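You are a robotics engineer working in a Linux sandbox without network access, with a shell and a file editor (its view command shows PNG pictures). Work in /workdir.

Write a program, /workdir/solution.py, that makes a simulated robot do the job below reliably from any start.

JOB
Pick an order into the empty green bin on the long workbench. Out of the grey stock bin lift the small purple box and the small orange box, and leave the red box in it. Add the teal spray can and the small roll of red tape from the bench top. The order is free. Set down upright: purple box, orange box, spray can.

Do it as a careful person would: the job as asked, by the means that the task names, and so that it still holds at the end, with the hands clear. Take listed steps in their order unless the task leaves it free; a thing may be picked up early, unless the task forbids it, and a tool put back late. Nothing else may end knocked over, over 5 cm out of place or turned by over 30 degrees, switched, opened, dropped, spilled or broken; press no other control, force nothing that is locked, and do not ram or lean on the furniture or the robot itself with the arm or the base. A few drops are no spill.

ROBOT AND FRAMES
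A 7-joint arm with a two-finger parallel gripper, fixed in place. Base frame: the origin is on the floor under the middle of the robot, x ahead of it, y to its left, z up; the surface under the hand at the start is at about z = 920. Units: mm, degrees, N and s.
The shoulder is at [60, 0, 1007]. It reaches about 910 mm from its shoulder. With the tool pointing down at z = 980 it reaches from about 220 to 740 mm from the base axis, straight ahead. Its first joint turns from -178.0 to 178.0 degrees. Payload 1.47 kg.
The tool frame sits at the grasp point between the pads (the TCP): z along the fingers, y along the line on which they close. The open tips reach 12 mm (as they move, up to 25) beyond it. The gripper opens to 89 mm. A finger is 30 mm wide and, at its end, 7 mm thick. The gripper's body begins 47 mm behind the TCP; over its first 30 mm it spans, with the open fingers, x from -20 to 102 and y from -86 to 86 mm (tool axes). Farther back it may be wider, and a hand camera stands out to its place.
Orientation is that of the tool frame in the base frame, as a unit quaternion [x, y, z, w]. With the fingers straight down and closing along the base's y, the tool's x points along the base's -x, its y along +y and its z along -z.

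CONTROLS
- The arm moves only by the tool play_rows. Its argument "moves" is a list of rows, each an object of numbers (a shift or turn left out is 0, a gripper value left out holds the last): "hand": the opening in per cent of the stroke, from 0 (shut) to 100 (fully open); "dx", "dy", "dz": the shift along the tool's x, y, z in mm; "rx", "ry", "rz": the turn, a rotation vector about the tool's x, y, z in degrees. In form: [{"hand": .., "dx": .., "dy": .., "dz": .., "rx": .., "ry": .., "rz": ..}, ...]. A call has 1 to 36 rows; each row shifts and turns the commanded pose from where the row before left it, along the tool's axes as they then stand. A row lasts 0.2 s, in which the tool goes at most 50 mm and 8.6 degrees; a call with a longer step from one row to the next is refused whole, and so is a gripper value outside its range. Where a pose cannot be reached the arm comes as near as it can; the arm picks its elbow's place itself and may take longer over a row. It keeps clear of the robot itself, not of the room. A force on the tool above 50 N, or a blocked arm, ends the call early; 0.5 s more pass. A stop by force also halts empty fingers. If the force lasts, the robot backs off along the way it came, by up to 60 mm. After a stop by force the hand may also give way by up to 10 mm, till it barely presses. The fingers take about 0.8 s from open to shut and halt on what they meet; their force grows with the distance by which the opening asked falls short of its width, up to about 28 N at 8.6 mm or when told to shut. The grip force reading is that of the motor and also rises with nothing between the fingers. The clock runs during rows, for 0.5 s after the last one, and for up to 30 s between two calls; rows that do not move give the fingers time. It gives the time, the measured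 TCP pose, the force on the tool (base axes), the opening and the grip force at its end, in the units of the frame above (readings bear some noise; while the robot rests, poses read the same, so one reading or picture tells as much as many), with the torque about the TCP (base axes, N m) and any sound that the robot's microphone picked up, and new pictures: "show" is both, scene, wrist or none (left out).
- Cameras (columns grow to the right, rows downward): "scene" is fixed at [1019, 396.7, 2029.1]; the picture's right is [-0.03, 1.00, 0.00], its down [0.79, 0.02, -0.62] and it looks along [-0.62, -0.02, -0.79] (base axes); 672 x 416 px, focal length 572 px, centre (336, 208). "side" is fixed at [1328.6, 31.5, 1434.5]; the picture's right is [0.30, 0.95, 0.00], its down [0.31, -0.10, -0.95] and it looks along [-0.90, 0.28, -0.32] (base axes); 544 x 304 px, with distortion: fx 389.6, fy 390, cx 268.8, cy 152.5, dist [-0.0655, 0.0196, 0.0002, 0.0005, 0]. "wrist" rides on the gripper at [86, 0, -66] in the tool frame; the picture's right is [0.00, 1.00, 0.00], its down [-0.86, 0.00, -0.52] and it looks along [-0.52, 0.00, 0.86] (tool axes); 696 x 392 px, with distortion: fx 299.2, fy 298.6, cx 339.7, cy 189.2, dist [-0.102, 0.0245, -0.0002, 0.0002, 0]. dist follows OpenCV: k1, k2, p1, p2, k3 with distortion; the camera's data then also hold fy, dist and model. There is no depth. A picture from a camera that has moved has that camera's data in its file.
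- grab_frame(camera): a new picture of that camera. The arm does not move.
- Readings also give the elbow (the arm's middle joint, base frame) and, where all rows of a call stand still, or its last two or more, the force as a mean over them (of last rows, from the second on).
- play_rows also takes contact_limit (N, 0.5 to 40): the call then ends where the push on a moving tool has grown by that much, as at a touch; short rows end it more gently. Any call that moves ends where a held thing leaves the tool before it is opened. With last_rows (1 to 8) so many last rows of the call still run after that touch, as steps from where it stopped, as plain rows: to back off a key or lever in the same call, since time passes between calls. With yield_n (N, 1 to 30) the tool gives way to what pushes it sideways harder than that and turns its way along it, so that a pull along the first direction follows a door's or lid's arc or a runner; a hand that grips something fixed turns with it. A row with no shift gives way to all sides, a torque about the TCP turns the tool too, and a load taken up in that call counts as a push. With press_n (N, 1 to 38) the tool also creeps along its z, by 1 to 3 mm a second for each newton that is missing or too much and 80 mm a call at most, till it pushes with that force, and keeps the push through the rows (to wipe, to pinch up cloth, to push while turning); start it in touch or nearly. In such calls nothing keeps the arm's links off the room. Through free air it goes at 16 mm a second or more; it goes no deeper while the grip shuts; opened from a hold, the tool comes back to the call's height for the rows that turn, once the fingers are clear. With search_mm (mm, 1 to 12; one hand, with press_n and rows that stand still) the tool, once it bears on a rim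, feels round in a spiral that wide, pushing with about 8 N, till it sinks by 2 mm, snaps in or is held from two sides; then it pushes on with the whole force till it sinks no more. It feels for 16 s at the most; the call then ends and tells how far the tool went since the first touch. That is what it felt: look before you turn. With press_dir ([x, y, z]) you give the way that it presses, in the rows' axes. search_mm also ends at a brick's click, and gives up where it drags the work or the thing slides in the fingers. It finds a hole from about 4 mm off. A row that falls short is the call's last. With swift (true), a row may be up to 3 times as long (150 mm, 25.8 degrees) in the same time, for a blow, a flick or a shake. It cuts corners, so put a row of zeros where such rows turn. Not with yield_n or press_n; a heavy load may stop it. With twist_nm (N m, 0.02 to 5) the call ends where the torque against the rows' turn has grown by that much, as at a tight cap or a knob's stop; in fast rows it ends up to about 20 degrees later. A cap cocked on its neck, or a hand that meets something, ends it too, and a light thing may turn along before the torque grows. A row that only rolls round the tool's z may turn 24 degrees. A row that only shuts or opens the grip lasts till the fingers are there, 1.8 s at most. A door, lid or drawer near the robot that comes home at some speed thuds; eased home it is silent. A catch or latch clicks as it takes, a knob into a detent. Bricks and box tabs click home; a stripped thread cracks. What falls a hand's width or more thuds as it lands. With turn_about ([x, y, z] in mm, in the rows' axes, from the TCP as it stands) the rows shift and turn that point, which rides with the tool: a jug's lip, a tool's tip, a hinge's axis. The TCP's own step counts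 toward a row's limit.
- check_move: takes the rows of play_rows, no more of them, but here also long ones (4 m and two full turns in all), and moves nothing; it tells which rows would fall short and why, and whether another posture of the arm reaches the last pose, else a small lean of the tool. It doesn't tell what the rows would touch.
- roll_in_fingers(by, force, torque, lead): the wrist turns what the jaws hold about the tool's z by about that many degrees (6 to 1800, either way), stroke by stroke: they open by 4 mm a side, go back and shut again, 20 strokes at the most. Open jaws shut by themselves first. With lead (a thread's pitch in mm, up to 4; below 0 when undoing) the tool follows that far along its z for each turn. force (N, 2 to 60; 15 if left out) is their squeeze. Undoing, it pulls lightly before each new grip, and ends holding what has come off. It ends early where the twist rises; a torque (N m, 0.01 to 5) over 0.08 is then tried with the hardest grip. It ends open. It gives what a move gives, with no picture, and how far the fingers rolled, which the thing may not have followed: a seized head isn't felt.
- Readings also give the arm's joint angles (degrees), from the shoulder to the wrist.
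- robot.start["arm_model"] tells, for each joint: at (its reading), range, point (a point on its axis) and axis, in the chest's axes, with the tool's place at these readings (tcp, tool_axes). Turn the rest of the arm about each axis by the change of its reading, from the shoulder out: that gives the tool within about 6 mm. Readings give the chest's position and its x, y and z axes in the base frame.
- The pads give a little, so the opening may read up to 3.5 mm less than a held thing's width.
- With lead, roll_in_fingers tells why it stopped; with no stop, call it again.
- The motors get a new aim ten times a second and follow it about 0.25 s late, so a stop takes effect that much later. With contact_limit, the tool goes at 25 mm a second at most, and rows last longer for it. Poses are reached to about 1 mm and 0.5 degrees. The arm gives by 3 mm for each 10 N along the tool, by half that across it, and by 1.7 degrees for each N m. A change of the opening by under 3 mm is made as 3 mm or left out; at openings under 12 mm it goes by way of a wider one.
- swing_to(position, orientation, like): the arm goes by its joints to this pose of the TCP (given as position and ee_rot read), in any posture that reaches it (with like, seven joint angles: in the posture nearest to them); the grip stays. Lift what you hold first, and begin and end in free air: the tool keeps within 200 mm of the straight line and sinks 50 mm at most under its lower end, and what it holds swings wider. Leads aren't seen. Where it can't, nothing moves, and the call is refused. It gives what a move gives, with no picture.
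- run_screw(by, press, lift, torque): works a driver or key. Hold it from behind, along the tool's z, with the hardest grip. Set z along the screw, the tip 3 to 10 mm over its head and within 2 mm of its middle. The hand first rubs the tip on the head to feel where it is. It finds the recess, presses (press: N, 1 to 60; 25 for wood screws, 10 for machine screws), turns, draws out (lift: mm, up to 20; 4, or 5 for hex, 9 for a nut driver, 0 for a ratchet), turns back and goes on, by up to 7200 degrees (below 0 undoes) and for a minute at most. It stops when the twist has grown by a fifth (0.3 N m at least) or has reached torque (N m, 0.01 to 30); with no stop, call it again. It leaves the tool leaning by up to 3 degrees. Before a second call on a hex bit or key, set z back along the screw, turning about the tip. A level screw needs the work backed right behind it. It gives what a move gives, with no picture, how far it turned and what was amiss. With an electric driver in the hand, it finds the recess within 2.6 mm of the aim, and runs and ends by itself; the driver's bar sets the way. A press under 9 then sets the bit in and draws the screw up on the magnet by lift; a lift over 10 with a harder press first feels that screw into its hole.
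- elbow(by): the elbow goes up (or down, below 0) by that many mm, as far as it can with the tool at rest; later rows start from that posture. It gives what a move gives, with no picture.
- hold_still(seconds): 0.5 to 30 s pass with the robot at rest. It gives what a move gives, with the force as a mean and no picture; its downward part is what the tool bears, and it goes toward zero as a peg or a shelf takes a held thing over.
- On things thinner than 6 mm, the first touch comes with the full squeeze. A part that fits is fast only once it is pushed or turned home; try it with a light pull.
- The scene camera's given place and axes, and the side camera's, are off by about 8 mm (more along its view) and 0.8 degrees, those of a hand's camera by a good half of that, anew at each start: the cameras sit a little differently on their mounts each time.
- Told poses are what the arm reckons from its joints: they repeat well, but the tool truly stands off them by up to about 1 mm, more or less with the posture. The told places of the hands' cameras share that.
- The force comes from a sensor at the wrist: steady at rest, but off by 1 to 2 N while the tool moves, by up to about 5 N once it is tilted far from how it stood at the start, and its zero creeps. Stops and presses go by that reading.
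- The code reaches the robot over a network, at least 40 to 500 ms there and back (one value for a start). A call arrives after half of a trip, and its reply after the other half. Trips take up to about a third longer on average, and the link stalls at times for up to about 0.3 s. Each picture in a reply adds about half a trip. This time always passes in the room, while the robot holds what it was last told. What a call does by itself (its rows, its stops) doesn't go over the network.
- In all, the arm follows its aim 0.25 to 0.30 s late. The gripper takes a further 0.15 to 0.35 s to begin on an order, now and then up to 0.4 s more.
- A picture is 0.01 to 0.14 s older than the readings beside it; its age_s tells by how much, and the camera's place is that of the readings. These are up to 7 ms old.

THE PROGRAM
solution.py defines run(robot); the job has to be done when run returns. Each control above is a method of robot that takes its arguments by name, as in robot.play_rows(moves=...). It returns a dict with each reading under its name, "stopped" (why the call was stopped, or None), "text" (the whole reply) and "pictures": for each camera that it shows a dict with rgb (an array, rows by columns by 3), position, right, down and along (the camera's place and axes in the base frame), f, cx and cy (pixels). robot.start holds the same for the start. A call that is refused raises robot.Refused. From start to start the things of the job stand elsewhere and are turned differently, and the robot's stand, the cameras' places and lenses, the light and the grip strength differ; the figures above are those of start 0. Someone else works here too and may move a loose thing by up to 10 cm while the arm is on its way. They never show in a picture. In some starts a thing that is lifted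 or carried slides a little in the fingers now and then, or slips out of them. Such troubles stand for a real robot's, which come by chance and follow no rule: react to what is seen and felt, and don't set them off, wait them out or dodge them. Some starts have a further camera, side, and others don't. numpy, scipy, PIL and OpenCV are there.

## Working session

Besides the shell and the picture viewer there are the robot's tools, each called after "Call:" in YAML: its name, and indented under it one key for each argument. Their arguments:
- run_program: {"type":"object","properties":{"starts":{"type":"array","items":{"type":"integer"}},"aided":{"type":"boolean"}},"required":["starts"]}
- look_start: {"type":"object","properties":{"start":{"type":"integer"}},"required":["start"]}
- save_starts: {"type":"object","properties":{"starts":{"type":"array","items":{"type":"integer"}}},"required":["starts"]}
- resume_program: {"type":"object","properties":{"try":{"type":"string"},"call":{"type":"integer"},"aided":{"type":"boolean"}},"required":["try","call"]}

Start 0 reads:
t: 0.0
position: [171.6, 435.7, 1179.4]
ee_rot: [-0.001, 1.0, 0.001, 0.001]
force: [0.0, 0.0, 0.0]
moment: [0.0, 0.0, 0.0]
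gripper_width: 88.8
finger_force: 0.0
joint angles: [74.4, -1.4, 1.3, 83.3, 0.0, 98.0, -104.5]
elbow: [70.8, 43.8, 1301.0]
chest position: [-0.0, -0.1, 1006.9]
chest axes: [[1.0, 0.0002, 0.0], [-0.0002, 1.0, 0.0], [0.0, 0.0, 1.0]]
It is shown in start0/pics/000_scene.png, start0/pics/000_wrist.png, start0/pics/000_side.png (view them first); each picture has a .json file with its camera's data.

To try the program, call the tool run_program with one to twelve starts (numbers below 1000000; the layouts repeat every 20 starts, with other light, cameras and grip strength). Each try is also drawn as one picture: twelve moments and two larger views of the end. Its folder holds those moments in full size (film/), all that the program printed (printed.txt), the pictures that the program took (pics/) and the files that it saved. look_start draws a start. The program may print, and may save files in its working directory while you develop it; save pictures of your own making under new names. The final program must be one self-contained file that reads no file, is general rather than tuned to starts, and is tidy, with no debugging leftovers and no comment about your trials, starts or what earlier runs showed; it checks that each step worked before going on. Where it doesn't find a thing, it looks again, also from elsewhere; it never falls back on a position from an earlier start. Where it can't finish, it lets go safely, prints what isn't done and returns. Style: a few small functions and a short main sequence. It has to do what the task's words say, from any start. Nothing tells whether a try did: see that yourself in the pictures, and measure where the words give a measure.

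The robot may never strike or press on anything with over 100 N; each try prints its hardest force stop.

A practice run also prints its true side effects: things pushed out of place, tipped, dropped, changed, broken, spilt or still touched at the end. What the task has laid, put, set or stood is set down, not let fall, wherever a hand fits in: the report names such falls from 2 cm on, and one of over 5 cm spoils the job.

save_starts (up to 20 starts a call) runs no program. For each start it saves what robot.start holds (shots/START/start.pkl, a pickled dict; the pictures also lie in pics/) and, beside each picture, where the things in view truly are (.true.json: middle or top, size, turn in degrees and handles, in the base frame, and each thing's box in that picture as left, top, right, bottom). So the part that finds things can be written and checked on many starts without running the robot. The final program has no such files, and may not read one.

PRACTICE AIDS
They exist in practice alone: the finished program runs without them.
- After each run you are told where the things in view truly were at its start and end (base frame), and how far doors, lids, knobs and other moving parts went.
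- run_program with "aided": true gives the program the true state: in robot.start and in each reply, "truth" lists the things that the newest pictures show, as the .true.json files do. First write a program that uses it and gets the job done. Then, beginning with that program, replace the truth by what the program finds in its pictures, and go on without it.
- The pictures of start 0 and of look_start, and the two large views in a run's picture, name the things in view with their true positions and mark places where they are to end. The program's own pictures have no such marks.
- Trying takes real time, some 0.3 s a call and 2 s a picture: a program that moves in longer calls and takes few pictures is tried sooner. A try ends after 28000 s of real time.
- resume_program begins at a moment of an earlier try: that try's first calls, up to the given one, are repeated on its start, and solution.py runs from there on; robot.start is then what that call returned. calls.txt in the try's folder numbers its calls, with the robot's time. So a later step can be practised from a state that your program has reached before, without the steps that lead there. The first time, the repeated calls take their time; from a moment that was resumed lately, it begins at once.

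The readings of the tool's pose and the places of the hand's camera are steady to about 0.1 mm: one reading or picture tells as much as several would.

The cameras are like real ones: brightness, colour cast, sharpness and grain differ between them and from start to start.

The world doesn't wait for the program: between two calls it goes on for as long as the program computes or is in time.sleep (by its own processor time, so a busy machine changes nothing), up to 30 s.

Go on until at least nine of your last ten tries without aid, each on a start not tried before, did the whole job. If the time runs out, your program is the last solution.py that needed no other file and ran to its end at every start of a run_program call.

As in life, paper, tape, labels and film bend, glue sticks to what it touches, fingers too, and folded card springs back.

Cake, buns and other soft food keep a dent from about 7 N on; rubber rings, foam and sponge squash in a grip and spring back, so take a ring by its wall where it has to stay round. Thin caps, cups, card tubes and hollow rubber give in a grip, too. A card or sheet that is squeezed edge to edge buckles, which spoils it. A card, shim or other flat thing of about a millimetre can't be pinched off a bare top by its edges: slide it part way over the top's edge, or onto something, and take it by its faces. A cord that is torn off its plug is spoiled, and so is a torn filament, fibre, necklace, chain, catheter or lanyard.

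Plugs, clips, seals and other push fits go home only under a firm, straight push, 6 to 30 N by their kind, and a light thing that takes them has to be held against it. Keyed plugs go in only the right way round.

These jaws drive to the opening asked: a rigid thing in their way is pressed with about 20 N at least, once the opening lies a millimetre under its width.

```bash
cd /workdir; ls -laR . | head -50; cat start0/pics/*.json; nproc; free -g; python3 -c "import cv2, scipy, numpy; print(cv2.__version__, scipy.__version__, numpy.__version__)"; python3 --version; pip list 2>/dev/null
```

```text
.:
total 16
drwxr-xr-x  4 agent agent 4096 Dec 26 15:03 .
drwxr-xr-x 22 root  root  4096 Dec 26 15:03 ..
drwxr-xr-x  2 agent agent 4096 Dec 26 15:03 pics
drwxr-xr-x  3 agent agent 4096 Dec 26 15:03 start0

./pics:
total 8
drwxr-xr-x 2 agent agent 4096 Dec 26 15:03 .
drwxr-xr-x 4 agent agent 4096 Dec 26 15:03 ..

./start0:
total 12
drwxr-xr-x 3 agent agent 4096 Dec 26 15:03 .
drwxr-xr-x 4 agent agent 4096 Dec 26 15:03 ..
drwxr-xr-x 2 agent agent 4096 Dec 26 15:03 pics

./start0/pics:
total 1064
drwxr-xr-x 2 agent agent   4096 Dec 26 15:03 .
drwxr-xr-x 3 agent agent   4096 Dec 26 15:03 ..
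-rw-r--r-- 1 agent agent    197 Jan  1  1970 000_scene.json
-rw-r--r-- 1 agent agent 423620 Jan  1  1970 000_scene.png
-rw-r--r-- 1 agent agent    273 Jan  1  1970 000_side.json
-rw-r--r-- 1 agent agent 270311 Jan  1  1970 000_side.png
-rw-r--r-- 1 agent agent    270 Jan  1  1970 000_wrist.json
-rw-r--r-- 1 agent agent 372240 Jan  1  1970 000_wrist.png
{"position": [1019.0, 396.7, 2029.1], "right": [-0.0261, 0.9997, 0.0], "down": [0.7863, 0.0206, -0.6174], "along": [-0.6172, -0.0161, -0.7866], "f": 571.5, "cx": 336.0, "cy": 208.0, "age_s": 0.125}{"position": [1328.6, 31.5, 1434.5], "right": [0.3004, 0.9538, 0.0], "down": [0.3056, -0.0962, -0.9473], "along": [-0.9035, 0.2846, -0.3204], "f": 389.6, "cx": 268.8, "cy": 152.5, "fy": 390.0, "dist": [-0.0655, 0.0196, 0.0002, 0.0005, 0], "model": "radial", "age_s": 0.132}{"position": [85.3, 436.4, 1246.2], "right": [-0.0032, 1.0, 0.0002], "down": [0.8553, 0.0027, 0.5182], "along": [0.5182, 0.0019, -0.8553], "f": 299.2, "cx": 339.7, "cy": 189.2, "fy": 298.6, "dist": [-0.102, 0.0245, -0.0002, 0.0002, 0], "model": "radial", "age_s": 0.127}2
               total        used        free      shared  buff/cache   available
Mem:               3           0           3           0           0           3
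Swap:              0           0           0
4.12.0 1.16.1 2.3.5
Python 3.13.15
```

View /workdir/start0/pics/000_scene.png

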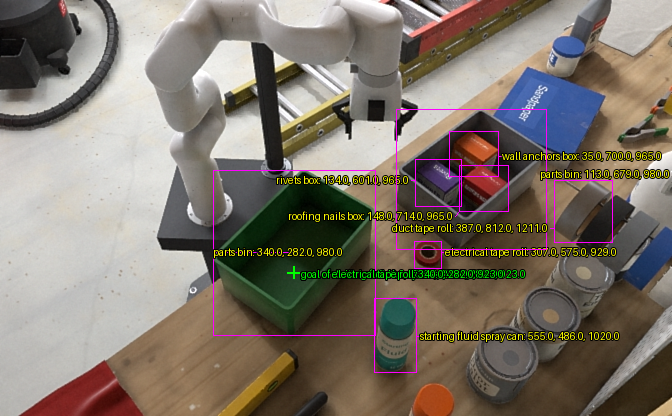

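View /workdir/start0/pics/000_wrist.png

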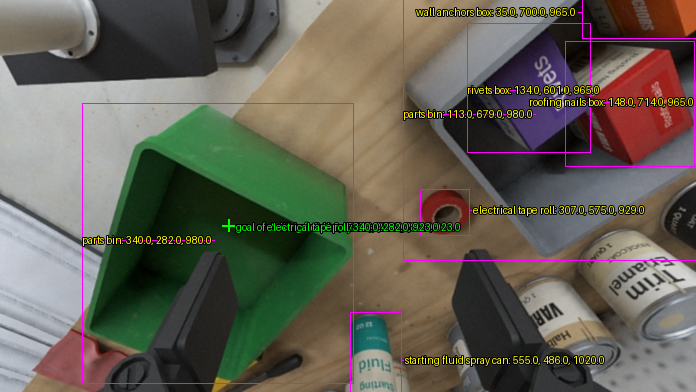

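View /workdir/start0/pics/000_side.png

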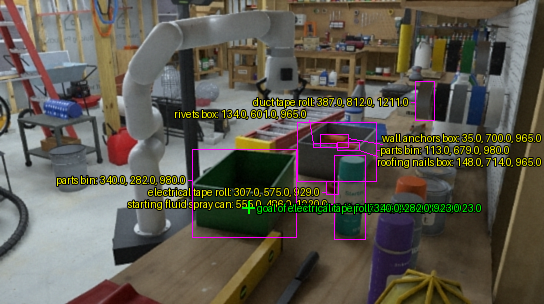

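Call:
save_starts:
  starts: [0,1,2,3,4,5,6,7,8,9,10,11,12,13,14,15,16,17,18,19]

```text
shots/0: start.pkl, pics/000_scene.true.json, pics/000_wrist.true.json, pics/000_side.true.json
shots/1: start.pkl, pics/000_scene.true.json, pics/000_wrist.true.json, pics/000_side.true.json
shots/2: start.pkl, pics/000_scene.true.json, pics/000_wrist.true.json, pics/000_side.true.json
shots/3: start.pkl, pics/000_scene.true.json, pics/000_wrist.true.json, pics/000_side.true.json
shots/4: start.pkl, pics/000_scene.true.json, pics/000_wrist.true.json, pics/000_side.true.json
shots/5: start.pkl, pics/000_scene.true.json, pics/000_wrist.true.json, pics/000_side.true.json
shots/6: start.pkl, pics/000_scene.true.json, pics/000_wrist.true.json, pics/000_side.true.json
shots/7: start.pkl, pics/000_scene.true.json, pics/000_wrist.true.json, pics/000_side.true.json
shots/8: start.pkl, pics/000_scene.true.json, pics/000_wrist.true.json, pics/000_side.true.json
shots/9: start.pkl, pics/000_scene.true.json, pics/000_wrist.true.json, pics/000_side.true.json
shots/10: start.pkl, pics/000_scene.true.json, pics/000_wrist.true.json, pics/000_side.true.json
shots/11: start.pkl, pics/000_scene.true.json, pics/000_wrist.true.json, pics/000_side.true.json
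shots/12: start.pkl, pics/000_scene.true.json, pics/000_wrist.true.json, pics/000_side.true.json
shots/13: start.pkl, pics/000_scene.true.json, pics/000_wrist.true.json, pics/000_side.true.json
shots/14: start.pkl, pics/000_scene.true.json, pics/000_wrist.true.json, pics/000_side.true.json
shots/15: start.pkl, pics/000_scene.true.json, pics/000_wrist.true.json, pics/000_side.true.json
shots/16: start.pkl, pics/000_scene.true.json, pics/000_wrist.true.json, pics/000_side.true.json
shots/17: start.pkl, pics/000_scene.true.json, pics/000_wrist.true.json, pics/000_side.true.json
shots/18: start.pkl, pics/000_scene.true.json, pics/000_wrist.true.json, pics/000_side.true.json
shots/19: start.pkl, pics/000_scene.true.json, pics/000_wrist.true.json, pics/000_side.true.json
```

```bash
cd /workdir; ls shots/0 shots/0/pics; cat shots/0/pics/*.true.json; python3 -c "
import pickle
d=pickle.load(open('shots/0/start.pkl','rb'))
for k,v in d.items():
    if k=='pictures':
        for c,p in v.items(): print(c,{a:(b if a!='rgb' else b.shape) for a,b in p.items()})
    else: print(k,v)
"
```

```text
shots/0:
pics
start.pkl

shots/0/pics:
000_scene.json
000_scene.png
000_scene.true.json
000_side.json
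000_side.png
000_side.true.json
000_wrist.json
000_wrist.png
000_wrist.true.json
{"time_s": 0.0, "things": [{"name": "rivets box", "centre": [134.0, 601.0, 965.0], "size": [90.0, 60.0, 85.0], "yaw": -135.0, "tilt": 0, "foot_top_z": [923.0, 1008.0], "box": [415, 159, 461, 206]}, {"name": "green parts bin", "top": [340.0, 282.0, 923.0], "size": [184.0, 284.0], "yaw": -124.0}, {"name": "wall anchors box", "centre": [35.0, 700.0, 965.0], "size": [90.0, 60.0, 85.0], "yaw": -135.0, "tilt": 0, "foot_top_z": [923.0, 1008.0], "box": [449, 131, 498, 176]}, {"name": "starting fluid spray can", "centre": [555.0, 486.0, 1020.0], "size": [66.0, 66.0, 200.0], "yaw": 88.0, "tilt": 0, "foot_top_z": [920.0, 1120.0], "box": [374, 298, 416, 372]}, {"name": "electrical tape roll", "centre": [307.0, 575.0, 929.0], "size": [60.0, 60.0, 19.0], "yaw": -69.0, "tilt": 0, "foot_top_z": [920.0, 939.0], "box": [414, 241, 441, 268]}, {"name": "parts bin", "centre": [340.0, 282.0, 980.0], "size": [200.0, 300.0, 120.0], "yaw": -124.0, "tilt": 0, "foot_top_z": [920.0, 1040.0], "box": [213, 170, 375, 335]}, {"name": "parts bin", "centre": [113.0, 679.0, 980.0], "size": [200.0, 300.0, 120.0], "yaw": -135.0, "tilt": 0, "foot_top_z": [920.0, 1040.0], "box": [396, 109, 546, 249]}, {"name": "roofing nails box", "centre": [148.0, 714.0, 965.0], "size": [90.0, 60.0, 85.0], "yaw": -135.0, "tilt": 0, "foot_top_z": [923.0, 1008.0], "box": [459, 165, 508, 211]}, {"name": "duct tape roll", "centre": [387.0, 812.0, 1211.0], "size": [112.0, 112.0, 36.0], "yaw": -45.0, "tilt": 90, "foot_top_z": [1155.0, 1267.0], "box": [554, 180, 612, 242]}]}{"time_s": 0.0, "things": [{"name": "rivets box", "centre": [134.0, 601.0, 965.0], "size": [90.0, 60.0, 85.0], "yaw": -135.0, "tilt": 0, "foot_top_z": [923.0, 1008.0], "box": [313,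 143, 336, 147]}, {"name": "green parts bin", "top": [340.0, 282.0, 923.0], "size": [184.0, 284.0], "yaw": -124.0}, {"name": "wall anchors box", "centre": [35.0, 700.0, 965.0], "size": [90.0, 60.0, 85.0], "yaw": -135.0, "tilt": 0, "foot_top_z": [923.0, 1008.0], "box": [320, 134, 348, 147]}, {"name": "starting fluid spray can", "centre": [555.0, 486.0, 1020.0], "size": [66.0, 66.0, 200.0], "yaw": 88.0, "tilt": 0, "foot_top_z": [920.0, 1120.0], "box": [334, 155, 365, 239]}, {"name": "electrical tape roll", "centre": [307.0, 575.0, 929.0], "size": [60.0, 60.0, 19.0], "yaw": -69.0, "tilt": 0, "foot_top_z": [920.0, 939.0], "box": [326, 181, 338, 194]}, {"name": "parts bin", "centre": [340.0, 282.0, 980.0], "size": [200.0, 300.0, 120.0], "yaw": -124.0, "tilt": 0, "foot_top_z": [920.0, 1040.0], "box": [192, 149, 296, 237]}, {"name": "parts bin", "centre": [113.0, 679.0, 980.0], "size": [200.0, 300.0, 120.0], "yaw": -135.0, "tilt": 0, "foot_top_z": [920.0, 1040.0], "box": [297, 122, 376, 181]}, {"name": "roofing nails box", "centre": [148.0, 714.0, 965.0], "size": [90.0, 60.0, 85.0], "yaw": -135.0, "tilt": 0, "foot_top_z": [923.0, 1008.0], "box": [337, 142, 359, 150]}, {"name": "duct tape roll", "centre": [387.0, 812.0, 1211.0], "size": [112.0, 112.0, 36.0], "yaw": -45.0, "tilt": 90, "foot_top_z": [1155.0, 1267.0], "box": [415, 81, 434, 120]}]}{"time_s": 0.0, "things": [{"name": "rivets box", "centre": [134.0, 601.0, 965.0], "size": [90.0, 60.0, 85.0], "yaw": -135.0, "tilt": 0, "foot_top_z": [923.0, 1008.0], "box": [467, 23, 590, 152]}, {"name": "green parts bin", "top": [340.0, 282.0, 923.0], "size": [184.0, 284.0], "yaw": -124.0}, {"name": "wall anchors box", "centre": [35.0, 700.0, 965.0], "size": [90.0, 60.0, 85.0], "yaw": -135.0, "tilt": 0, "foot_top_z": [923.0, 1008.0], "box":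 [582, -18, 707, 38]}, {"name": "starting fluid spray can", "centre": [555.0, 486.0, 1020.0], "size": [66.0, 66.0, 200.0], "yaw": 88.0, "tilt": 0, "foot_top_z": [920.0, 1120.0], "box": [350, 312, 401, 406]}, {"name": "electrical tape roll", "centre": [307.0, 575.0, 929.0], "size": [60.0, 60.0, 19.0], "yaw": -69.0, "tilt": 0, "foot_top_z": [920.0, 939.0], "box": [420, 189, 469, 235]}, {"name": "parts bin", "centre": [340.0, 282.0, 980.0], "size": [200.0, 300.0, 120.0], "yaw": -124.0, "tilt": 0, "foot_top_z": [920.0, 1040.0], "box": [82, 103, 353, 383]}, {"name": "parts bin", "centre": [113.0, 679.0, 980.0], "size": [200.0, 300.0, 120.0], "yaw": -135.0, "tilt": 0, "foot_top_z": [920.0, 1040.0], "box": [403, -27, 707, 260]}, {"name": "roofing nails box", "centre": [148.0, 714.0, 965.0], "size": [90.0, 60.0, 85.0], "yaw": -135.0, "tilt": 0, "foot_top_z": [923.0, 1008.0], "box": [565, 41, 694, 166]}, {"name": "duct tape roll", "centre": [387.0, 812.0, 1211.0], "size": [112.0, 112.0, 36.0], "yaw": -45.0, "tilt": 90, "foot_top_z": [1155.0, 1267.0]}]}stopped None
text t: 0.0
position: [171.6, 435.7, 1179.4]
ee_rot: [-0.001, 1.0, 0.001, 0.001]
force: [0.0, 0.0, 0.0]
moment: [0.0, 0.0, 0.0]
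gripper_width: 88.8
finger_force: 0.0
joint angles: [74.4, -1.4, 1.3, 83.3, 0.0, 98.0, -104.5]
elbow: [70.8, 43.8, 1301.0]
chest position: [-0.0, -0.1, 1006.9]
chest axes: [[1.0, 0.0002, 0.0], [-0.0002, 1.0, 0.0], [0.0, 0.0, 1.0]]
t 0.0
position [171.6, 435.7, 1179.4]
ee_rot [-0.001, 1.0, 0.001, 0.001]
force [0.0, 0.0, 0.0]
moment [0.0, 0.0, 0.0]
gripper_width 88.8
finger_force 0.0
joint angles [74.4, -1.4, 1.3, 83.3, 0.0, 98.0, -104.5]
elbow [70.8, 43.8, 1301.0]
chest position [-0.0, -0.1, 1006.9]
chest axes [[1.0, 0.0002, 0.0], [-0.0002, 1.0, 0.0], [0.0, 0.0, 1.0]]
scene {'position': array([1019. ,  396.7, 2029.1]), 'right': array([-0.0261,  0.9997,  0.    ]), 'down': array([ 0.7863,  0.0206, -0.6174]), 'along': array([-0.6172, -0.0161, -0.7866]), 'f': 571.5, 'cx': 336.0, 'cy': 208.0, 'age_s': 0.125, 'rgb': (416, 672, 3)}
wrist {'position': array([  85.3,  436.4, 1246.2]), 'right': array([-3.2e-03,  1.0e+00,  2.0e-04]), 'down': array([0.8553, 0.0027, 0.5182]), 'along': array([ 0.5182,  0.0019, -0.8553]), 'f': 299.2, 'cx': 339.7, 'cy': 189.2, 'fy': 298.6, 'dist': array([-0.102 ,  0.0245, -0.0002,  0.0002,  0.    ]), 'model': 'radial', 'age_s': 0.127, 'rgb': (392, 696, 3)}
side {'position': array([1328.6,   31.5, 1434.5]), 'right': array([0.3004, 0.9538, 0.    ]), 'down': array([ 0.3056, -0.0962, -0.9473]), 'along': array([-0.9035,  0.2846, -0.3204]), 'f': 389.6, 'cx': 268.8, 'cy': 152.5, 'fy': 390.0, 'dist': array([-0.0655,  0.0196,  0.0002,  0.0005,  0.    ]), 'model': 'radial', 'age_s': 0.132, 'rgb': (304, 544, 3)}
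arm_model {'at': [74.39, -1.44, 1.25, 83.34, -0.03, 97.97, -104.45], 'range': [[-175.0, 175.0], [-116.0, 118.0], [-175.0, 175.0], [-3.0, 181.0], [-175.0, 175.0], [-95.0, 178.0], [-175.0, 175.0]], 'point': [[60.0, 0.0, 0.0], [60.0, 0.0, 0.0], [58.0, -7.1, 292.9], [71.0, 43.8, 294.2], [152.3, 361.7, 419.2], [152.3, 361.7, 419.2], [171.3, 435.5, 322.3]], 'axis': [[0.0, 0.0, 1.0], [-0.9631, 0.269, 0.0], [-0.0068, -0.0242, 0.9997], [-0.9688, 0.2479, -0.0005], [0.2454, 0.9592, 0.1408], [-0.9688, 0.248, -0.0011], [0.0016, 0.0018, -1.0]], 'slides': [False, False, False, False, False, False, False], 'tcp': [171.6, 435.8, 172.5], 'tool_axes': [[-1.0, -0.0016, -0.0016], [-0.0016, 1.0, 0.0018], [0.0016, 0.0018, -1.0]]}
```

```bash
cd /workdir; cat > ov.py <<'E'
import pickle,json,numpy as np,cv2,glob
for s in range(20):
    d=pickle.load(open(f'shots/{s}/start.pkl','rb'))
    print('==',s,d['position'],d['ee_rot'],d['joint angles'],d['chest position'],list(d['pictures']))
    p=d['pictures']['scene'];print('   scene',p['position'],p['along'],p['f'],p['rgb'].shape, 'dist' in p)
    p=d['pictures']['wrist'];print('   wrist',p['position']-d['position'],p['along'],p['f'],p['rgb'].shape, p.get('dist'))
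    seen={}
    for f in glob.glob(f'shots/{s}/pics/*.true.json'):
        for t in json.load(open(f))['things']:
            seen[(t['name'],tuple(t.get('centre',t.get('top'))))]=t
    for k,t in sorted(seen.items()): print('   ',k,t['size'],t['yaw'],t.get('tilt'),t.get('foot_top_z'))
E
python3 ov.py
```

```text
== 0 [171.6, 435.7, 1179.4] [-0.001, 1.0, 0.001, 0.001] [74.4, -1.4, 1.3, 83.3, 0.0, 98.0, -104.5] [-0.0, -0.1, 1006.9] ['scene', 'wrist', 'side']
   scene [1019.   396.7 2029.1] [-0.6172 -0.0161 -0.7866] 571.5 (416, 672, 3) False
   wrist [-86.3   0.7  66.8] [ 0.5182  0.0019 -0.8553] 299.2 (392, 696, 3) [-0.102   0.0245 -0.0002  0.0002  0.    ]
    ('duct tape roll', (387.0, 812.0, 1211.0)) [112.0, 112.0, 36.0] -45.0 90 [1155.0, 1267.0]
    ('electrical tape roll', (307.0, 575.0, 929.0)) [60.0, 60.0, 19.0] -69.0 0 [920.0, 939.0]
    ('green parts bin', (340.0, 282.0, 923.0)) [184.0, 284.0] -124.0 None None
    ('parts bin', (113.0, 679.0, 980.0)) [200.0, 300.0, 120.0] -135.0 0 [920.0, 1040.0]
    ('parts bin', (340.0, 282.0, 980.0)) [200.0, 300.0, 120.0] -124.0 0 [920.0, 1040.0]
    ('rivets box', (134.0, 601.0, 965.0)) [90.0, 60.0, 85.0] -135.0 0 [923.0, 1008.0]
    ('roofing nails box', (148.0, 714.0, 965.0)) [90.0, 60.0, 85.0] -135.0 0 [923.0, 1008.0]
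    ('starting fluid spray can', (555.0, 486.0, 1020.0)) [66.0, 66.0, 200.0] 88.0 0 [920.0, 1120.0]
    ('wall anchors box', (35.0, 700.0, 965.0)) [90.0, 60.0, 85.0] -135.0 0 [923.0, 1008.0]
== 1 [264.0, 302.8, 1238.8] [0.0, 1.0, 0.0, 0.0] [55.6, -12.4, 0.4, 84.1, 0.1, 108.3, -124.0] [0.2, -0.1, 1006.8] ['scene', 'wrist', 'side']
   scene [ 917.9 -211.  1811.3] [-0.5148  0.5266 -0.6765] 571.5 (416, 672, 3) False
   wrist [-86.    1.   66.7] [ 5.188e-01 -4.000e-04 -8.549e-01] 299.2 (392, 696, 3) [-0.102   0.0245 -0.0002  0.0002  0.    ]
    ('duct tape roll', (423.0, 706.0, 1211.0)) [112.0, 112.0, 36.0] -45.0 90 [1155.0, 1267.0]
    ('electrical tape roll', (49.0, 431.0, 929.0)) [60.0, 60.0, 19.0] -32.0 0 [920.0, 939.0]
    ('green parts bin', (429.0, 355.0, 923.0)) [184.0, 284.0] -136.0 None None
    ('parts bin', (148.0, 573.0, 980.0)) [200.0, 300.0, 120.0] -135.0 0 [920.0, 1040.0]
    ('parts bin', (429.0, 355.0, 980.0)) [200.0, 300.0, 120.0] -136.0 0 [920.0, 1040.0]
    ('rivets box', (170.0, 495.0, 965.0)) [90.0, 60.0, 85.0] -135.0 0 [923.0, 1008.0]
    ('roofing nails box', (184.0, 608.0, 965.0)) [90.0, 60.0, 85.0] -135.0 0 [923.0, 1008.0]
    ('starting fluid spray can', (590.0, 424.0, 1020.0)) [66.0, 66.0, 200.0] 26.0 0 [920.0, 1120.0]
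    ('wall anchors box', (71.0, 594.0, 965.0)) [90.0, 60.0, 85.0] -135.0 0 [923.0, 1008.0]
== 2 [234.5, 398.3, 1242.3] [0.0, 1.0, 0.0, 0.0] [66.0, 2.4, 0.4, 67.3, 0.0, 110.4, -113.7] [-0.0, 0.0, 1006.9] ['scene', 'wrist', 'side']
   scene [ 953.5  199.6 1844.2] [-0.6226  0.1592 -0.7661] 568.8 (416, 672, 3) False
   wrist [-86.4   1.   66.8] [ 5.167e-01 -7.000e-04 -8.562e-01] 299.2 (392, 696, 3) [-0.102   0.0245 -0.0002  0.0002  0.    ]
    ('duct tape roll', (352.0, 706.0, 1211.0)) [112.0, 112.0, 36.0] -45.0 90 [1155.0, 1267.0]
    ('electrical tape roll', (163.0, 349.0, 929.0)) [60.0, 60.0, 19.0] -123.0 0 [920.0, 939.0]
    ('emery cloth roll', (417.0, 771.0, 1211.0)) [112.0, 112.0, 36.0] -45.0 90 [1155.0, 1267.0]
    ('friction tape roll', (385.0, 738.0, 1211.0)) [112.0, 112.0, 36.0] -45.0 90 [1155.0, 1267.0]
    ('green parts bin', (435.0, 94.0, 923.0)) [184.0, 284.0] 40.0 None None
    ('parts bin', (78.0, 573.0, 980.0)) [200.0, 300.0, 120.0] -135.0 0 [920.0, 1040.0]
    ('quart varnish can', (465.0, 681.0, 981.0)) [104.0, 104.0, 122.0] -17.0 0 [920.0, 1042.0]
    ('rivets box', (99.0, 495.0, 965.0)) [90.0, 60.0, 85.0] -135.0 0 [923.0, 1008.0]
    ('roofing nails box', (113.0, 608.0, 965.0)) [90.0, 60.0, 85.0] -135.0 0 [923.0, 1008.0]
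    ('starting fluid spray can', (659.0, 561.0, 953.0)) [66.0, 66.0, 200.0] 148.0 90 [914.0, 992.0]
    ('wall anchors box', (0.0, 594.0, 965.0)) [90.0, 60.0, 85.0] -135.0 0 [923.0, 1008.0]
== 3 [175.7, 349.4, 1249.5] [0.0, 1.0, 0.001, 0.001] [70.7, -10.7, 0.8, 80.4, 0.1, 110.2, -108.5] [0.0, -0.1, 1007.1] ['scene', 'wrist', 'side']
   scene [ 536.5  -37.4 1663.5] [-0.3248  0.5512 -0.7686] 447.9 (416, 672, 3) False
   wrist [-85.7   0.2  67. ] [ 0.5184  0.0034 -0.8551] 299.2 (392, 696, 3) [-0.102   0.0245 -0.0002  0.0002  0.    ]
    ('electrical tape roll', (150.0, 424.0, 929.0)) [60.0, 60.0, 19.0] 56.0 0 [920.0, 939.0]
    ('green parts bin', (389.0, 361.0, 923.0)) [184.0, 284.0] -135.0 None None
    ('parts bin', (113.0, 679.0, 980.0)) [200.0, 300.0, 120.0] -135.0 0 [920.0, 1040.0]
    ('parts bin', (389.0, 361.0, 980.0)) [200.0, 300.0, 120.0] -135.0 0 [920.0, 1040.0]
    ('rivets box', (134.0, 601.0, 965.0)) [90.0, 60.0, 85.0] -135.0 0 [923.0, 1008.0]
    ('starting fluid spray can', (431.0, 533.0, 1020.0)) [66.0, 66.0, 200.0] -129.0 0 [920.0, 1120.0]
    ('wall anchors box', (35.0, 700.0, 965.0)) [90.0, 60.0, 85.0] -135.0 0 [923.0, 1008.0]
== 4 [180.7, 347.2, 1224.1] [0.0, 1.0, 0.0, 0.0] [69.7, -13.5, 0.9, 87.9, 0.2, 105.6, -109.4] [-0.2, -0.0, 1006.9] ['scene', 'wrist', 'side']
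   scene [ 724.6  632.5 1756.2] [-0.5738 -0.275  -0.7715] 571.5 (416, 672, 3) False
   wrist [-86.3  -1.2  66.9] [ 0.5175 -0.0019 -0.8557] 299.2 (392, 696, 3) [-0.102   0.0245 -0.0002  0.0002  0.    ]
    ('electrical tape roll', (-12.0, 474.0, 929.0)) [60.0, 60.0, 19.0] 29.0 0 [920.0, 939.0]
    ('green parts bin', (353.0, 260.0, 923.0)) [184.0, 284.0] -40.0 None None
    ('parts bin', (78.0, 643.0, 980.0)) [200.0, 300.0, 120.0] -135.0 0 [920.0, 1040.0]
    ('parts bin', (353.0, 260.0, 980.0)) [200.0, 300.0, 120.0] -40.0 0 [920.0, 1040.0]
    ('rivets box', (99.0, 566.0, 965.0)) [90.0, 60.0, 85.0] -135.0 0 [923.0, 1008.0]
    ('roofing nails box', (113.0, 679.0, 965.0)) [90.0, 60.0, 85.0] -135.0 0 [923.0, 1008.0]
    ('starting fluid spray can', (432.0, 504.0, 1020.0)) [66.0, 66.0, 200.0] 130.0 0 [920.0, 1120.0]
    ('wall anchors box', (0.0, 665.0, 965.0)) [90.0, 60.0, 85.0] -135.0 0 [923.0, 1008.0]
== 5 [377.1, -268.6, 1161.8] [0.002, 1.0, 0.0, -0.001] [-35.2, -9.4, -4.3, 94.9, -0.7, 94.5, 140.6] [0.1, -0.0, 1007.1] ['scene', 'wrist', 'side']
   scene [ 318.2  644.6 1714.3] [ 0.0776 -0.6482 -0.7575] 450.7 (416, 672, 3) False
   wrist [-87.7   0.9  67.3] [ 5.167e-01  1.000e-04 -8.562e-01] 299.2 (392, 696, 3) [-0.102   0.0245 -0.0002  0.0002  0.    ]
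    ('electrical tape roll', (282.0, 83.0, 929.0)) [60.0, 60.0, 19.0] -138.0 0 [920.0, 939.0]
    ('flat file', (609.0, -436.0, 930.0)) [270.0, 23.0, 26.0] -90.0 3 [910.0, 950.0]
    ('green parts bin', (371.0, -269.0, 923.0)) [184.0, 284.0] -179.0 None None
    ('lubricant spray can', (790.0, -313.0, 1020.0)) [66.0, 66.0, 200.0] -128.0 0 [920.0, 1120.0]
    ('marking spray can', (784.0, -221.0, 1020.0)) [66.0, 66.0, 200.0] -6.0 0 [920.0, 1120.0]
    ('parts bin', (371.0, -269.0, 980.0)) [200.0, 300.0, 120.0] -179.0 0 [920.0, 1040.0]
    ('rivets box', (420.0, 230.0, 965.0)) [90.0, 60.0, 85.0] 180.0 0 [923.0, 1008.0]
    ('spirit level', (527.0, -501.0, 946.0)) [400.0, 24.0, 52.0] -86.0 0 [920.0, 972.0]
    ('starting fluid spray can', (640.0, -55.0, 1020.0)) [66.0, 66.0, 200.0] -141.0 0 [920.0, 1120.0]
    ('wall anchors box', (420.0, 370.0, 965.0)) [90.0, 60.0, 85.0] 180.0 0 [923.0, 1008.0]
== 6 [377.5, 328.4, 1166.3] [0.0, 1.0, 0.001, 0.0] [44.7, -0.9, 1.2, 85.0, 0.0, 95.8, -134.1] [0.2, 0.1, 1006.9] ['scene', 'wrist', 'side']
   scene [ 911.8  484.5 1836.3] [-0.4902 -0.1298 -0.8619] 401.9 (416, 672, 3) False
   wrist [-85.   -0.3  66.9] [ 5.167e-01  3.000e-04 -8.561e-01] 299.2 (392, 696, 3) [-0.102   0.0245 -0.0002  0.0002  0.    ]
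    ('duct tape roll', (423.0, 706.0, 1211.0)) [112.0, 112.0, 36.0] -45.0 90 [1155.0, 1267.0]
    ('electrical tape roll', (296.0, 419.0, 929.0)) [60.0, 60.0, 19.0] 173.0 0 [920.0, 939.0]
    ('friction tape roll', (455.0, 738.0, 1211.0)) [112.0, 112.0, 36.0] -45.0 90 [1155.0, 1267.0]
    ('green parts bin', (378.0, 169.0, 923.0)) [184.0, 284.0] -133.0 None None
    ('marking spray can', (746.0, 434.0, 1020.0)) [66.0, 66.0, 200.0] 39.0 0 [920.0, 1120.0]
    ('parts bin', (148.0, 573.0, 980.0)) [200.0, 300.0, 120.0] -135.0 0 [920.0, 1040.0]
    ('parts bin', (378.0, 169.0, 980.0)) [200.0, 300.0, 120.0] -133.0 0 [920.0, 1040.0]
    ('quart floor paint can', (624.0, 585.0, 981.0)) [104.0, 104.0, 122.0] 21.0 0 [920.0, 1042.0]
    ('quart varnish can', (535.0, 681.0, 981.0)) [104.0, 104.0, 122.0] -17.0 0 [920.0, 1042.0]
    ('rivets box', (170.0, 495.0, 965.0)) [90.0, 60.0, 85.0] -135.0 0 [923.0, 1008.0]
    ('roofing nails box', (184.0, 608.0, 965.0)) [90.0, 60.0, 85.0] -135.0 0 [923.0, 1008.0]
    ('starting fluid spray can', (778.0, 549.0, 1020.0)) [66.0, 66.0, 200.0] -85.0 0 [920.0, 1120.0]
    ('wall anchors box', (71.0, 594.0, 965.0)) [90.0, 60.0, 85.0] -135.0 0 [923.0, 1008.0]
== 7 [342.4, 189.7, 1256.3] [0.001, 1.0, 0.0, 0.0] [55.9, -15.7, -15.9, 83.0, -4.6, 112.1, -141.1] [0.2, 0.0, 1007.1] ['scene', 'wrist', 'side']
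   scene [   6.6  877.3 1808.4] [ 0.2743 -0.455  -0.8472] 394.2 (416, 672, 3) False
   wrist [-86.2  -0.5  66.7] [ 5.179e-01  1.000e-04 -8.555e-01] 299.2 (392, 696, 3) [-0.102   0.0245 -0.0002  0.0002  0.    ]
    ('electrical tape roll', (312.0, 530.0, 929.0)) [60.0, 60.0, 19.0] 36.0 0 [920.0, 939.0]
    ('green parts bin', (406.0, 262.0, 923.0)) [184.0, 284.0] 44.0 None None
    ('parts bin', (406.0, 262.0, 980.0)) [200.0, 300.0, 120.0] 44.0 0 [920.0, 1040.0]
    ('rivets box', (134.0, 601.0, 965.0)) [90.0, 60.0, 85.0] -135.0 0 [923.0, 1008.0]
    ('starting fluid spray can', (574.0, 472.0, 1020.0)) [66.0, 66.0, 200.0] 54.0 0 [920.0, 1120.0]
    ('wall anchors box', (35.0, 700.0, 965.0)) [90.0, 60.0, 85.0] -135.0 0 [923.0, 1008.0]
== 8 [140.3, 342.6, 1241.2] [0.0, 1.0, 0.0, 0.0] [75.7, -14.6, 0.8, 85.7, 0.2, 108.9, -103.4] [-0.0, -0.2, 1006.9] ['scene', 'wrist', 'side']
   scene [-123.6  756.8 1785.4] [ 0.4556 -0.3897 -0.8004] 384.0 (416, 672, 3) False
   wrist [-85.8  -0.7  66.9] [ 0.517   0.0014 -0.856 ] 299.2 (392, 696, 3) [-0.102   0.0245 -0.0002  0.0002  0.    ]
    ('electrical tape roll', (175.0, 367.0, 929.0)) [60.0, 60.0, 19.0] 122.0 0 [920.0, 939.0]
    ('green parts bin', (468.0, 427.0, 923.0)) [184.0, 284.0] 50.0 None None
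    ('parts bin', (148.0, 643.0, 980.0)) [200.0, 300.0, 120.0] -135.0 0 [920.0, 1040.0]
    ('parts bin', (468.0, 427.0, 980.0)) [200.0, 300.0, 120.0] 50.0 0 [920.0, 1040.0]
    ('rivets box', (170.0, 566.0, 965.0)) [90.0, 60.0, 85.0] -135.0 0 [923.0, 1008.0]
    ('roofing nails box', (184.0, 679.0, 965.0)) [90.0, 60.0, 85.0] -135.0 0 [923.0, 1008.0]
    ('starting fluid spray can', (734.0, 371.0, 1020.0)) [66.0, 66.0, 200.0] 57.0 0 [920.0, 1120.0]
    ('wall anchors box', (71.0, 665.0, 965.0)) [90.0, 60.0, 85.0] -135.0 0 [923.0, 1008.0]
== 9 [1.0, 367.8, 1218.1] [-0.001, 1.0, 0.001, 0.0] [98.3, -13.3, 0.7, 88.8, 0.1, 104.4, -81.1] [-0.1, -0.0, 1007.2] ['scene', 'wrist', 'side']
   scene [ 825.1  -72.6 2039.3] [-0.5041  0.2594 -0.8238] 571.5 (416, 672, 3) False
   wrist [-85.8  -0.9  64.5] [ 0.518   0.0026 -0.8554] 299.2 (392, 696, 3) [-0.102   0.0245 -0.0002  0.0002  0.    ]
    ('electrical tape roll', (278.0, 394.0, 929.0)) [60.0, 60.0, 19.0] -113.0 0 [920.0, 939.0]
    ('green parts bin', (368.0, 185.0, 923.0)) [184.0, 284.0] 49.0 None None
    ('parts bin', (113.0, 537.0, 980.0)) [200.0, 300.0, 120.0] -135.0 0 [920.0, 1040.0]
    ('rivets box', (134.0, 460.0, 965.0)) [90.0, 60.0, 85.0] -135.0 0 [923.0, 1008.0]
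    ('roofing nails box', (148.0, 573.0, 965.0)) [90.0, 60.0, 85.0] -135.0 0 [923.0, 1008.0]
    ('starting fluid spray can', (549.0, 270.0, 1020.0)) [66.0, 66.0, 200.0] -40.0 0 [920.0, 1120.0]
    ('wall anchors box', (35.0, 559.0, 965.0)) [90.0, 60.0, 85.0] -135.0 0 [923.0, 1008.0]
== 10 [0.2, 436.4, 1170.8] [0.0, 1.0, 0.0, 0.0] [96.5, -3.9, 1.3, 87.6, 0.1, 96.3, -82.3] [-0.1, -0.0, 1007.0] ['scene', 'wrist', 'side']
   scene [ 622.3   78.1 1797.4] [-0.4327  0.2868 -0.8547] 501.7 (416, 672, 3) False
   wrist [-87.2   0.3  66.6] [ 5.174e-01 -5.000e-04 -8.557e-01] 299.2 (392, 696, 3) [-0.102   0.0245 -0.0002  0.0002  0.    ]
    ('duct tape roll', (352.0, 706.0, 1211.0)) [112.0, 112.0, 36.0] -45.0 90 [1155.0, 1267.0]
    ('electrical tape roll', (-4.0, 420.0, 929.0)) [60.0, 60.0, 19.0] 139.0 0 [920.0, 939.0]
    ('green parts bin', (381.0, 234.0, 923.0)) [184.0, 284.0] 149.0 None None
    ('parts bin', (78.0, 573.0, 980.0)) [200.0, 300.0, 120.0] -135.0 0 [920.0, 1040.0]
    ('rivets box', (99.0, 495.0, 965.0)) [90.0, 60.0, 85.0] -135.0 0 [923.0, 1008.0]
    ('roofing nails box', (113.0, 608.0, 965.0)) [90.0, 60.0, 85.0] -135.0 0 [923.0, 1008.0]
    ('starting fluid spray can', (466.0, 489.0, 1020.0)) [66.0, 66.0, 200.0] -24.0 0 [920.0, 1120.0]
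    ('wall anchors box', (0.0, 594.0, 965.0)) [90.0, 60.0, 85.0] -135.0 0 [923.0, 1008.0]
== 11 [229.5, 316.8, 1253.3] [0.0, 1.0, 0.0, 0.0] [61.5, -11.7, 0.3, 80.6, 0.1, 111.1, -118.2] [-0.1, 0.1, 1007.0] ['scene', 'wrist', 'side']
   scene [ 337.6  923.6 1812.3] [-0.149  -0.6095 -0.7787] 467.2 (416, 672, 3) False
   wrist [-87.1   1.3  67.2] [ 5.171e-01 -5.000e-04 -8.559e-01] 299.2 (392, 696, 3) [-0.102   0.0245 -0.0002  0.0002  0.    ]
    ('electrical tape roll', (105.0, 397.0, 929.0)) [60.0, 60.0, 19.0] 173.0 0 [920.0, 939.0]
    ('green parts bin', (406.0, 158.0, 923.0)) [184.0, 284.0] -137.0 None None
    ('parts bin', (406.0, 158.0, 980.0)) [200.0, 300.0, 120.0] -137.0 0 [920.0, 1040.0]
    ('rivets box', (99.0, 566.0, 965.0)) [90.0, 60.0, 85.0] -135.0 0 [923.0, 1008.0]
    ('starting fluid spray can', (462.0, 491.0, 1020.0)) [66.0, 66.0, 200.0] -5.0 0 [920.0, 1120.0]
    ('wall anchors box', (0.0, 665.0, 965.0)) [90.0, 60.0, 85.0] -135.0 0 [923.0, 1008.0]
== 12 [381.3, 111.2, 1262.9] [0.0, 1.0, -0.001, 0.0] [73.8, -19.8, -37.0, 80.5, -13.1, 115.0, -147.2] [-0.0, -0.0, 1007.0] ['scene', 'wrist', 'side']
   scene [-378.6  769.  1498.8] [ 0.7268 -0.4315 -0.5344] 490.9 (416, 672, 3) False
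   wrist [-87.4  -0.2  66.9] [ 5.184e-01 -6.000e-04 -8.552e-01] 299.2 (392, 696, 3) [-0.102   0.0245 -0.0002  0.0002  0.    ]
    ('electrical tape roll', (140.0, 363.0, 929.0)) [60.0, 60.0, 19.0] 60.0 0 [920.0, 939.0]
    ('green parts bin', (389.0, 290.0, 923.0)) [184.0, 284.0] -135.0 None None
    ('parts bin', (389.0, 290.0, 980.0)) [200.0, 300.0, 120.0] -135.0 0 [920.0, 1040.0]
    ('rivets box', (134.0, 530.0, 965.0)) [90.0, 60.0, 85.0] -135.0 0 [923.0, 1008.0]
    ('starting fluid spray can', (461.0, 516.0, 1020.0)) [66.0, 66.0, 200.0] 8.0 0 [920.0, 1120.0]
    ('wall anchors box', (35.0, 629.0, 965.0)) [90.0, 60.0, 85.0] -135.0 0 [923.0, 1008.0]
== 13 [285.0, 280.8, 1228.0] [0.0, 1.0, 0.0, 0.0] [50.7, -14.5, 0.5, 88.1, 0.1, 106.4, -128.8] [-0.1, -0.1, 1007.0] ['scene', 'wrist', 'side']
   scene [1122.9 -217.8 1915.7] [-0.6219  0.3483 -0.7014] 571.5 (416, 672, 3) False
   wrist [-85.4   0.4  67. ] [ 5.163e-01 -3.000e-04 -8.565e-01] 299.2 (392, 696, 3) [-0.102   0.0245 -0.0002  0.0002  0.    ]
    ('duct tape roll', (423.0, 706.0, 1211.0)) [112.0, 112.0, 36.0] -45.0 90 [1155.0, 1267.0]
    ('electrical tape roll', (303.0, 402.0, 929.0)) [60.0, 60.0, 19.0] 51.0 0 [920.0, 939.0]
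    ('green parts bin', (483.0, 96.0, 923.0)) [184.0, 284.0] 53.0 None None
    ('parts bin', (148.0, 573.0, 980.0)) [200.0, 300.0, 120.0] -135.0 0 [920.0, 1040.0]
    ('parts bin', (483.0, 96.0, 980.0)) [200.0, 300.0, 120.0] 53.0 0 [920.0, 1040.0]
    ('rivets box', (170.0, 495.0, 965.0)) [90.0, 60.0, 85.0] -135.0 0 [923.0, 1008.0]
    ('roofing nails box', (184.0, 608.0, 965.0)) [90.0, 60.0, 85.0] -135.0 0 [923.0, 1008.0]
    ('starting fluid spray can', (452.0, 487.0, 1020.0)) [66.0, 66.0, 200.0] 157.0 0 [920.0, 1120.0]
    ('wall anchors box', (71.0, 594.0, 965.0)) [90.0, 60.0, 85.0] -135.0 0 [923.0, 1008.0]
== 14 [292.7, 237.1, 1180.3] [0.0, 1.0, 0.001, 0.0] [46.6, -23.7, -0.8, 104.6, -0.3, 99.0, -134.2] [-0.1, -0.1, 1006.9] ['scene', 'wrist', 'side']
   scene [ -39.3  834.6 1777.2] [ 0.3004 -0.5106 -0.8057] 403.2 (416, 672, 3) False
   wrist [-87.5  -0.3  66.8] [ 5.174e-01  3.000e-04 -8.557e-01] 299.2 (392, 696, 3) [-0.102   0.0245 -0.0002  0.0002  0.    ]
    ('electrical tape roll', (84.0, 316.0, 929.0)) [60.0, 60.0, 19.0] -35.0 0 [920.0, 939.0]
    ('green parts bin', (334.0, 275.0, 923.0)) [184.0, 284.0] -61.0 None None
    ('parts bin', (334.0, 275.0, 980.0)) [200.0, 300.0, 120.0] -61.0 0 [920.0, 1040.0]
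    ('rivets box', (99.0, 495.0, 965.0)) [90.0, 60.0, 85.0] -135.0 0 [923.0, 1008.0]
    ('starting fluid spray can', (663.0, 301.0, 1020.0)) [66.0, 66.0, 200.0] -119.0 0 [920.0, 1120.0]
    ('wall anchors box', (0.0, 594.0, 965.0)) [90.0, 60.0, 85.0] -135.0 0 [923.0, 1008.0]
== 15 [323.4, 178.7, 1179.7] [0.0, 1.0, 0.0, 0.0] [57.6, -27.6, -15.4, 106.5, -7.2, 100.3, -137.4] [0.0, -0.0, 1007.1] ['scene', 'wrist', 'side']
   scene [ 923.2  428.2 1730.3] [-0.6075 -0.1007 -0.7879] 437.0 (416, 672, 3) False
   wrist [-87.3  -0.8  67.2] [ 5.156e-01 -2.000e-04 -8.568e-01] 299.2 (392, 696, 3) [-0.102   0.0245 -0.0002  0.0002  0.    ]
    ('electrical tape roll', (206.0, 275.0, 929.0)) [60.0, 60.0, 19.0] 162.0 0 [920.0, 939.0]
    ('green parts bin', (489.0, 266.0, 923.0)) [184.0, 284.0] 120.0 None None
    ('parts bin', (184.0, 537.0, 980.0)) [200.0, 300.0, 120.0] -135.0 0 [920.0, 1040.0]
    ('parts bin', (489.0, 266.0, 980.0)) [200.0, 300.0, 120.0] 120.0 0 [920.0, 1040.0]
    ('rivets box', (205.0, 460.0, 965.0)) [90.0, 60.0, 85.0] -135.0 0 [923.0, 1008.0]
    ('starting fluid spray can', (720.0, 461.0, 1020.0)) [66.0, 66.0, 200.0] 68.0 0 [920.0, 1120.0]
    ('wall anchors box', (106.0, 559.0, 965.0)) [90.0, 60.0, 85.0] -135.0 0 [923.0, 1008.0]
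== 16 [307.0, 345.8, 1198.9] [0.0, 1.0, -0.001, 0.0] [38.3, -4.8, 14.9, 83.4, 1.2, 101.4, -126.6] [-0.0, -0.0, 1007.1] ['scene', 'wrist', 'side']
   scene [ 497.2 -314.6 1522.6] [-0.2564  0.7403 -0.6215] 469.6 (416, 672, 3) False
   wrist [-86.1  -1.2  67.3] [ 0.5161 -0.001  -0.8565] 299.2 (392, 696, 3) [-0.102   0.0245 -0.0002  0.0002  0.    ]
    ('duct tape roll', (387.0, 670.0, 1211.0)) [112.0, 112.0, 36.0] -45.0 90 [1155.0, 1267.0]
    ('electrical tape roll', (152.0, 235.0, 929.0)) [60.0, 60.0, 19.0] 45.0 0 [920.0, 939.0]
    ('emery cloth roll', (452.0, 735.0, 1211.0)) [112.0, 112.0, 36.0] -45.0 90 [1155.0, 1267.0]
    ('friction tape roll', (420.0, 703.0, 1211.0)) [112.0, 112.0, 36.0] -45.0 90 [1155.0, 1267.0]
    ('green parts bin', (389.0, 219.0, 923.0)) [184.0, 284.0] -135.0 None None
    ('marking spray can', (711.0, 399.0, 1020.0)) [66.0, 66.0, 200.0] 39.0 0 [920.0, 1120.0]
    ('parts bin', (113.0, 537.0, 980.0)) [200.0, 300.0, 120.0] -135.0 0 [920.0, 1040.0]
    ('parts bin', (389.0, 219.0, 980.0)) [200.0, 300.0, 120.0] -135.0 0 [920.0, 1040.0]
    ('quart floor paint can', (588.0, 550.0, 981.0)) [104.0, 104.0, 122.0] 21.0 0 [920.0, 1042.0]
    ('quart varnish can', (500.0, 646.0, 981.0)) [104.0, 104.0, 122.0] -17.0 0 [920.0, 1042.0]
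    ('rivets box', (134.0, 460.0, 965.0)) [90.0, 60.0, 85.0] -135.0 0 [923.0, 1008.0]
    ('roofing nails box', (148.0, 573.0, 965.0)) [90.0, 60.0, 85.0] -135.0 0 [923.0, 1008.0]
    ('starting fluid spray can', (530.0, 354.0, 1020.0)) [66.0, 66.0, 200.0] 55.0 0 [920.0, 1120.0]
    ('wall anchors box', (35.0, 559.0, 965.0)) [90.0, 60.0, 85.0] -135.0 0 [923.0, 1008.0]
== 17 [262.4, 242.9, 1263.7] [0.0, 1.0, 0.0, 0.0] [47.0, -18.3, 2.1, 84.6, 0.7, 113.7, -130.7] [0.1, -0.0, 1006.9] ['scene', 'wrist', 'side']
   scene [ 773.5  503.6 1672.1] [-0.6834 -0.1264 -0.7191] 571.5 (416, 672, 3) False
   wrist [-86.9   1.2  67. ] [ 5.179e-01 -4.000e-04 -8.554e-01] 299.2 (392, 696, 3) [-0.102   0.0245 -0.0002  0.0002  0.    ]
    ('electrical tape roll', (37.0, 423.0, 929.0)) [60.0, 60.0, 19.0] -126.0 0 [920.0, 939.0]
    ('green parts bin', (279.0, 349.0, 923.0)) [184.0, 284.0] -46.0 None None
    ('parts bin', (279.0, 349.0, 980.0)) [200.0, 300.0, 120.0] -46.0 0 [920.0, 1040.0]
    ('rivets box', (99.0, 566.0, 965.0)) [90.0, 60.0, 85.0] -135.0 0 [923.0, 1008.0]
    ('starting fluid spray can', (419.0, 545.0, 1020.0)) [66.0, 66.0, 200.0] -161.0 0 [920.0, 1120.0]
    ('wall anchors box', (0.0, 665.0, 965.0)) [90.0, 60.0, 85.0] -135.0 0 [923.0, 1008.0]
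== 18 [138.3, 379.9, 1214.7] [0.0, 1.0, 0.0, 0.0] [77.7, -10.6, 0.6, 86.9, 0.1, 103.7, -101.7] [0.1, -0.2, 1007.0] ['scene', 'wrist', 'side']
   scene [ 587.5   19.9 1797.1] [-0.278   0.4137 -0.8669] 453.6 (416, 672, 3) False
   wrist [-85.7   1.   66.8] [ 0.5169  0.     -0.856 ] 299.2 (392, 696, 3) [-0.102   0.0245 -0.0002  0.0002  0.    ]
    ('duct tape roll', (387.0, 741.0, 1211.0)) [112.0, 112.0, 36.0] -45.0 90 [1155.0, 1267.0]
    ('electrical tape roll', (195.0, 396.0, 929.0)) [60.0, 60.0, 19.0] -168.0 0 [920.0, 939.0]
    ('green parts bin', (392.0, 262.0, 923.0)) [184.0, 284.0] 154.0 None None
    ('parts bin', (113.0, 608.0, 980.0)) [200.0, 300.0, 120.0] -135.0 0 [920.0, 1040.0]
    ('parts bin', (392.0, 262.0, 980.0)) [200.0, 300.0, 120.0] 154.0 0 [920.0, 1040.0]
    ('rivets box', (134.0, 530.0, 965.0)) [90.0, 60.0, 85.0] -135.0 0 [923.0, 1008.0]
    ('roofing nails box', (148.0, 643.0, 965.0)) [90.0, 60.0, 85.0] -135.0 0 [923.0, 1008.0]
    ('starting fluid spray can', (632.0, 423.0, 1020.0)) [66.0, 66.0, 200.0] 133.0 0 [920.0, 1120.0]
    ('wall anchors box', (35.0, 629.0, 965.0)) [90.0, 60.0, 85.0] -135.0 0 [923.0, 1008.0]
== 19 [78.6, 377.0, 1177.9] [-0.001, 1.0, 0.0, 0.001] [86.0, -15.6, 1.0, 98.1, 0.2, 97.5, -93.1] [-0.1, 0.0, 1007.0] ['scene', 'wrist', 'side']
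   scene [-419.2  601.3 1568. ] [ 0.7915 -0.1752 -0.5855] 458.5 (416, 672, 3) False
   wrist [-86.8  -1.3  66.8] [ 5.180e-01  4.000e-04 -8.554e-01] 299.2 (392, 696, 3) [-0.102   0.0245 -0.0002  0.0002  0.    ]
    ('electrical tape roll', (244.0, 494.0, 929.0)) [60.0, 60.0, 19.0] 136.0 0 [920.0, 939.0]
    ('green parts bin', (349.0, 377.0, 923.0)) [184.0, 284.0] -40.0 None None
    ('parts bin', (113.0, 679.0, 980.0)) [200.0, 300.0, 120.0] -135.0 0 [920.0, 1040.0]
    ('parts bin', (349.0, 377.0, 980.0)) [200.0, 300.0, 120.0] -40.0 0 [920.0, 1040.0]
    ('rivets box', (134.0, 601.0, 965.0)) [90.0, 60.0, 85.0] -135.0 0 [923.0, 1008.0]
    ('roofing nails box', (148.0, 714.0, 965.0)) [90.0, 60.0, 85.0] -135.0 0 [923.0, 1008.0]
    ('starting fluid spray can', (633.0, 472.0, 1020.0)) [66.0, 66.0, 200.0] 50.0 0 [920.0, 1120.0]
    ('wall anchors box', (35.0, 700.0, 965.0)) [90.0, 60.0, 85.0] -135.0 0 [923.0, 1008.0]
```

```bash
cd /workdir; mkdir -p v; python3 -c "
import pickle,numpy as np,cv2
for cam in ['scene','wrist']:
  for g in range(0,20,6):
    ims=[]
    for s in range(g,g+6):
        if s<20:
            im=pickle.load(open(f'shots/{s}/start.pkl','rb'))['pictures'][cam]['rgb'][:,:,::-1].copy()
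            im=cv2.copyMakeBorder(im,0,max(0,420-im.shape[0]),0,max(0,700-im.shape[1]),0)[:420,:700]
            im=im.copy();cv2.putText(im,str(s),(5,25),0,1,(0,255,255),2)
        else: im=np.zeros((420,700,3),np.uint8)
        ims.append(im)
    cv2.imwrite(f'v/{cam}{g}.png',np.vstack([np.hstack(ims[i:i+2]) for i in (0,2,4)]))
"
```

```text
(no output)
```

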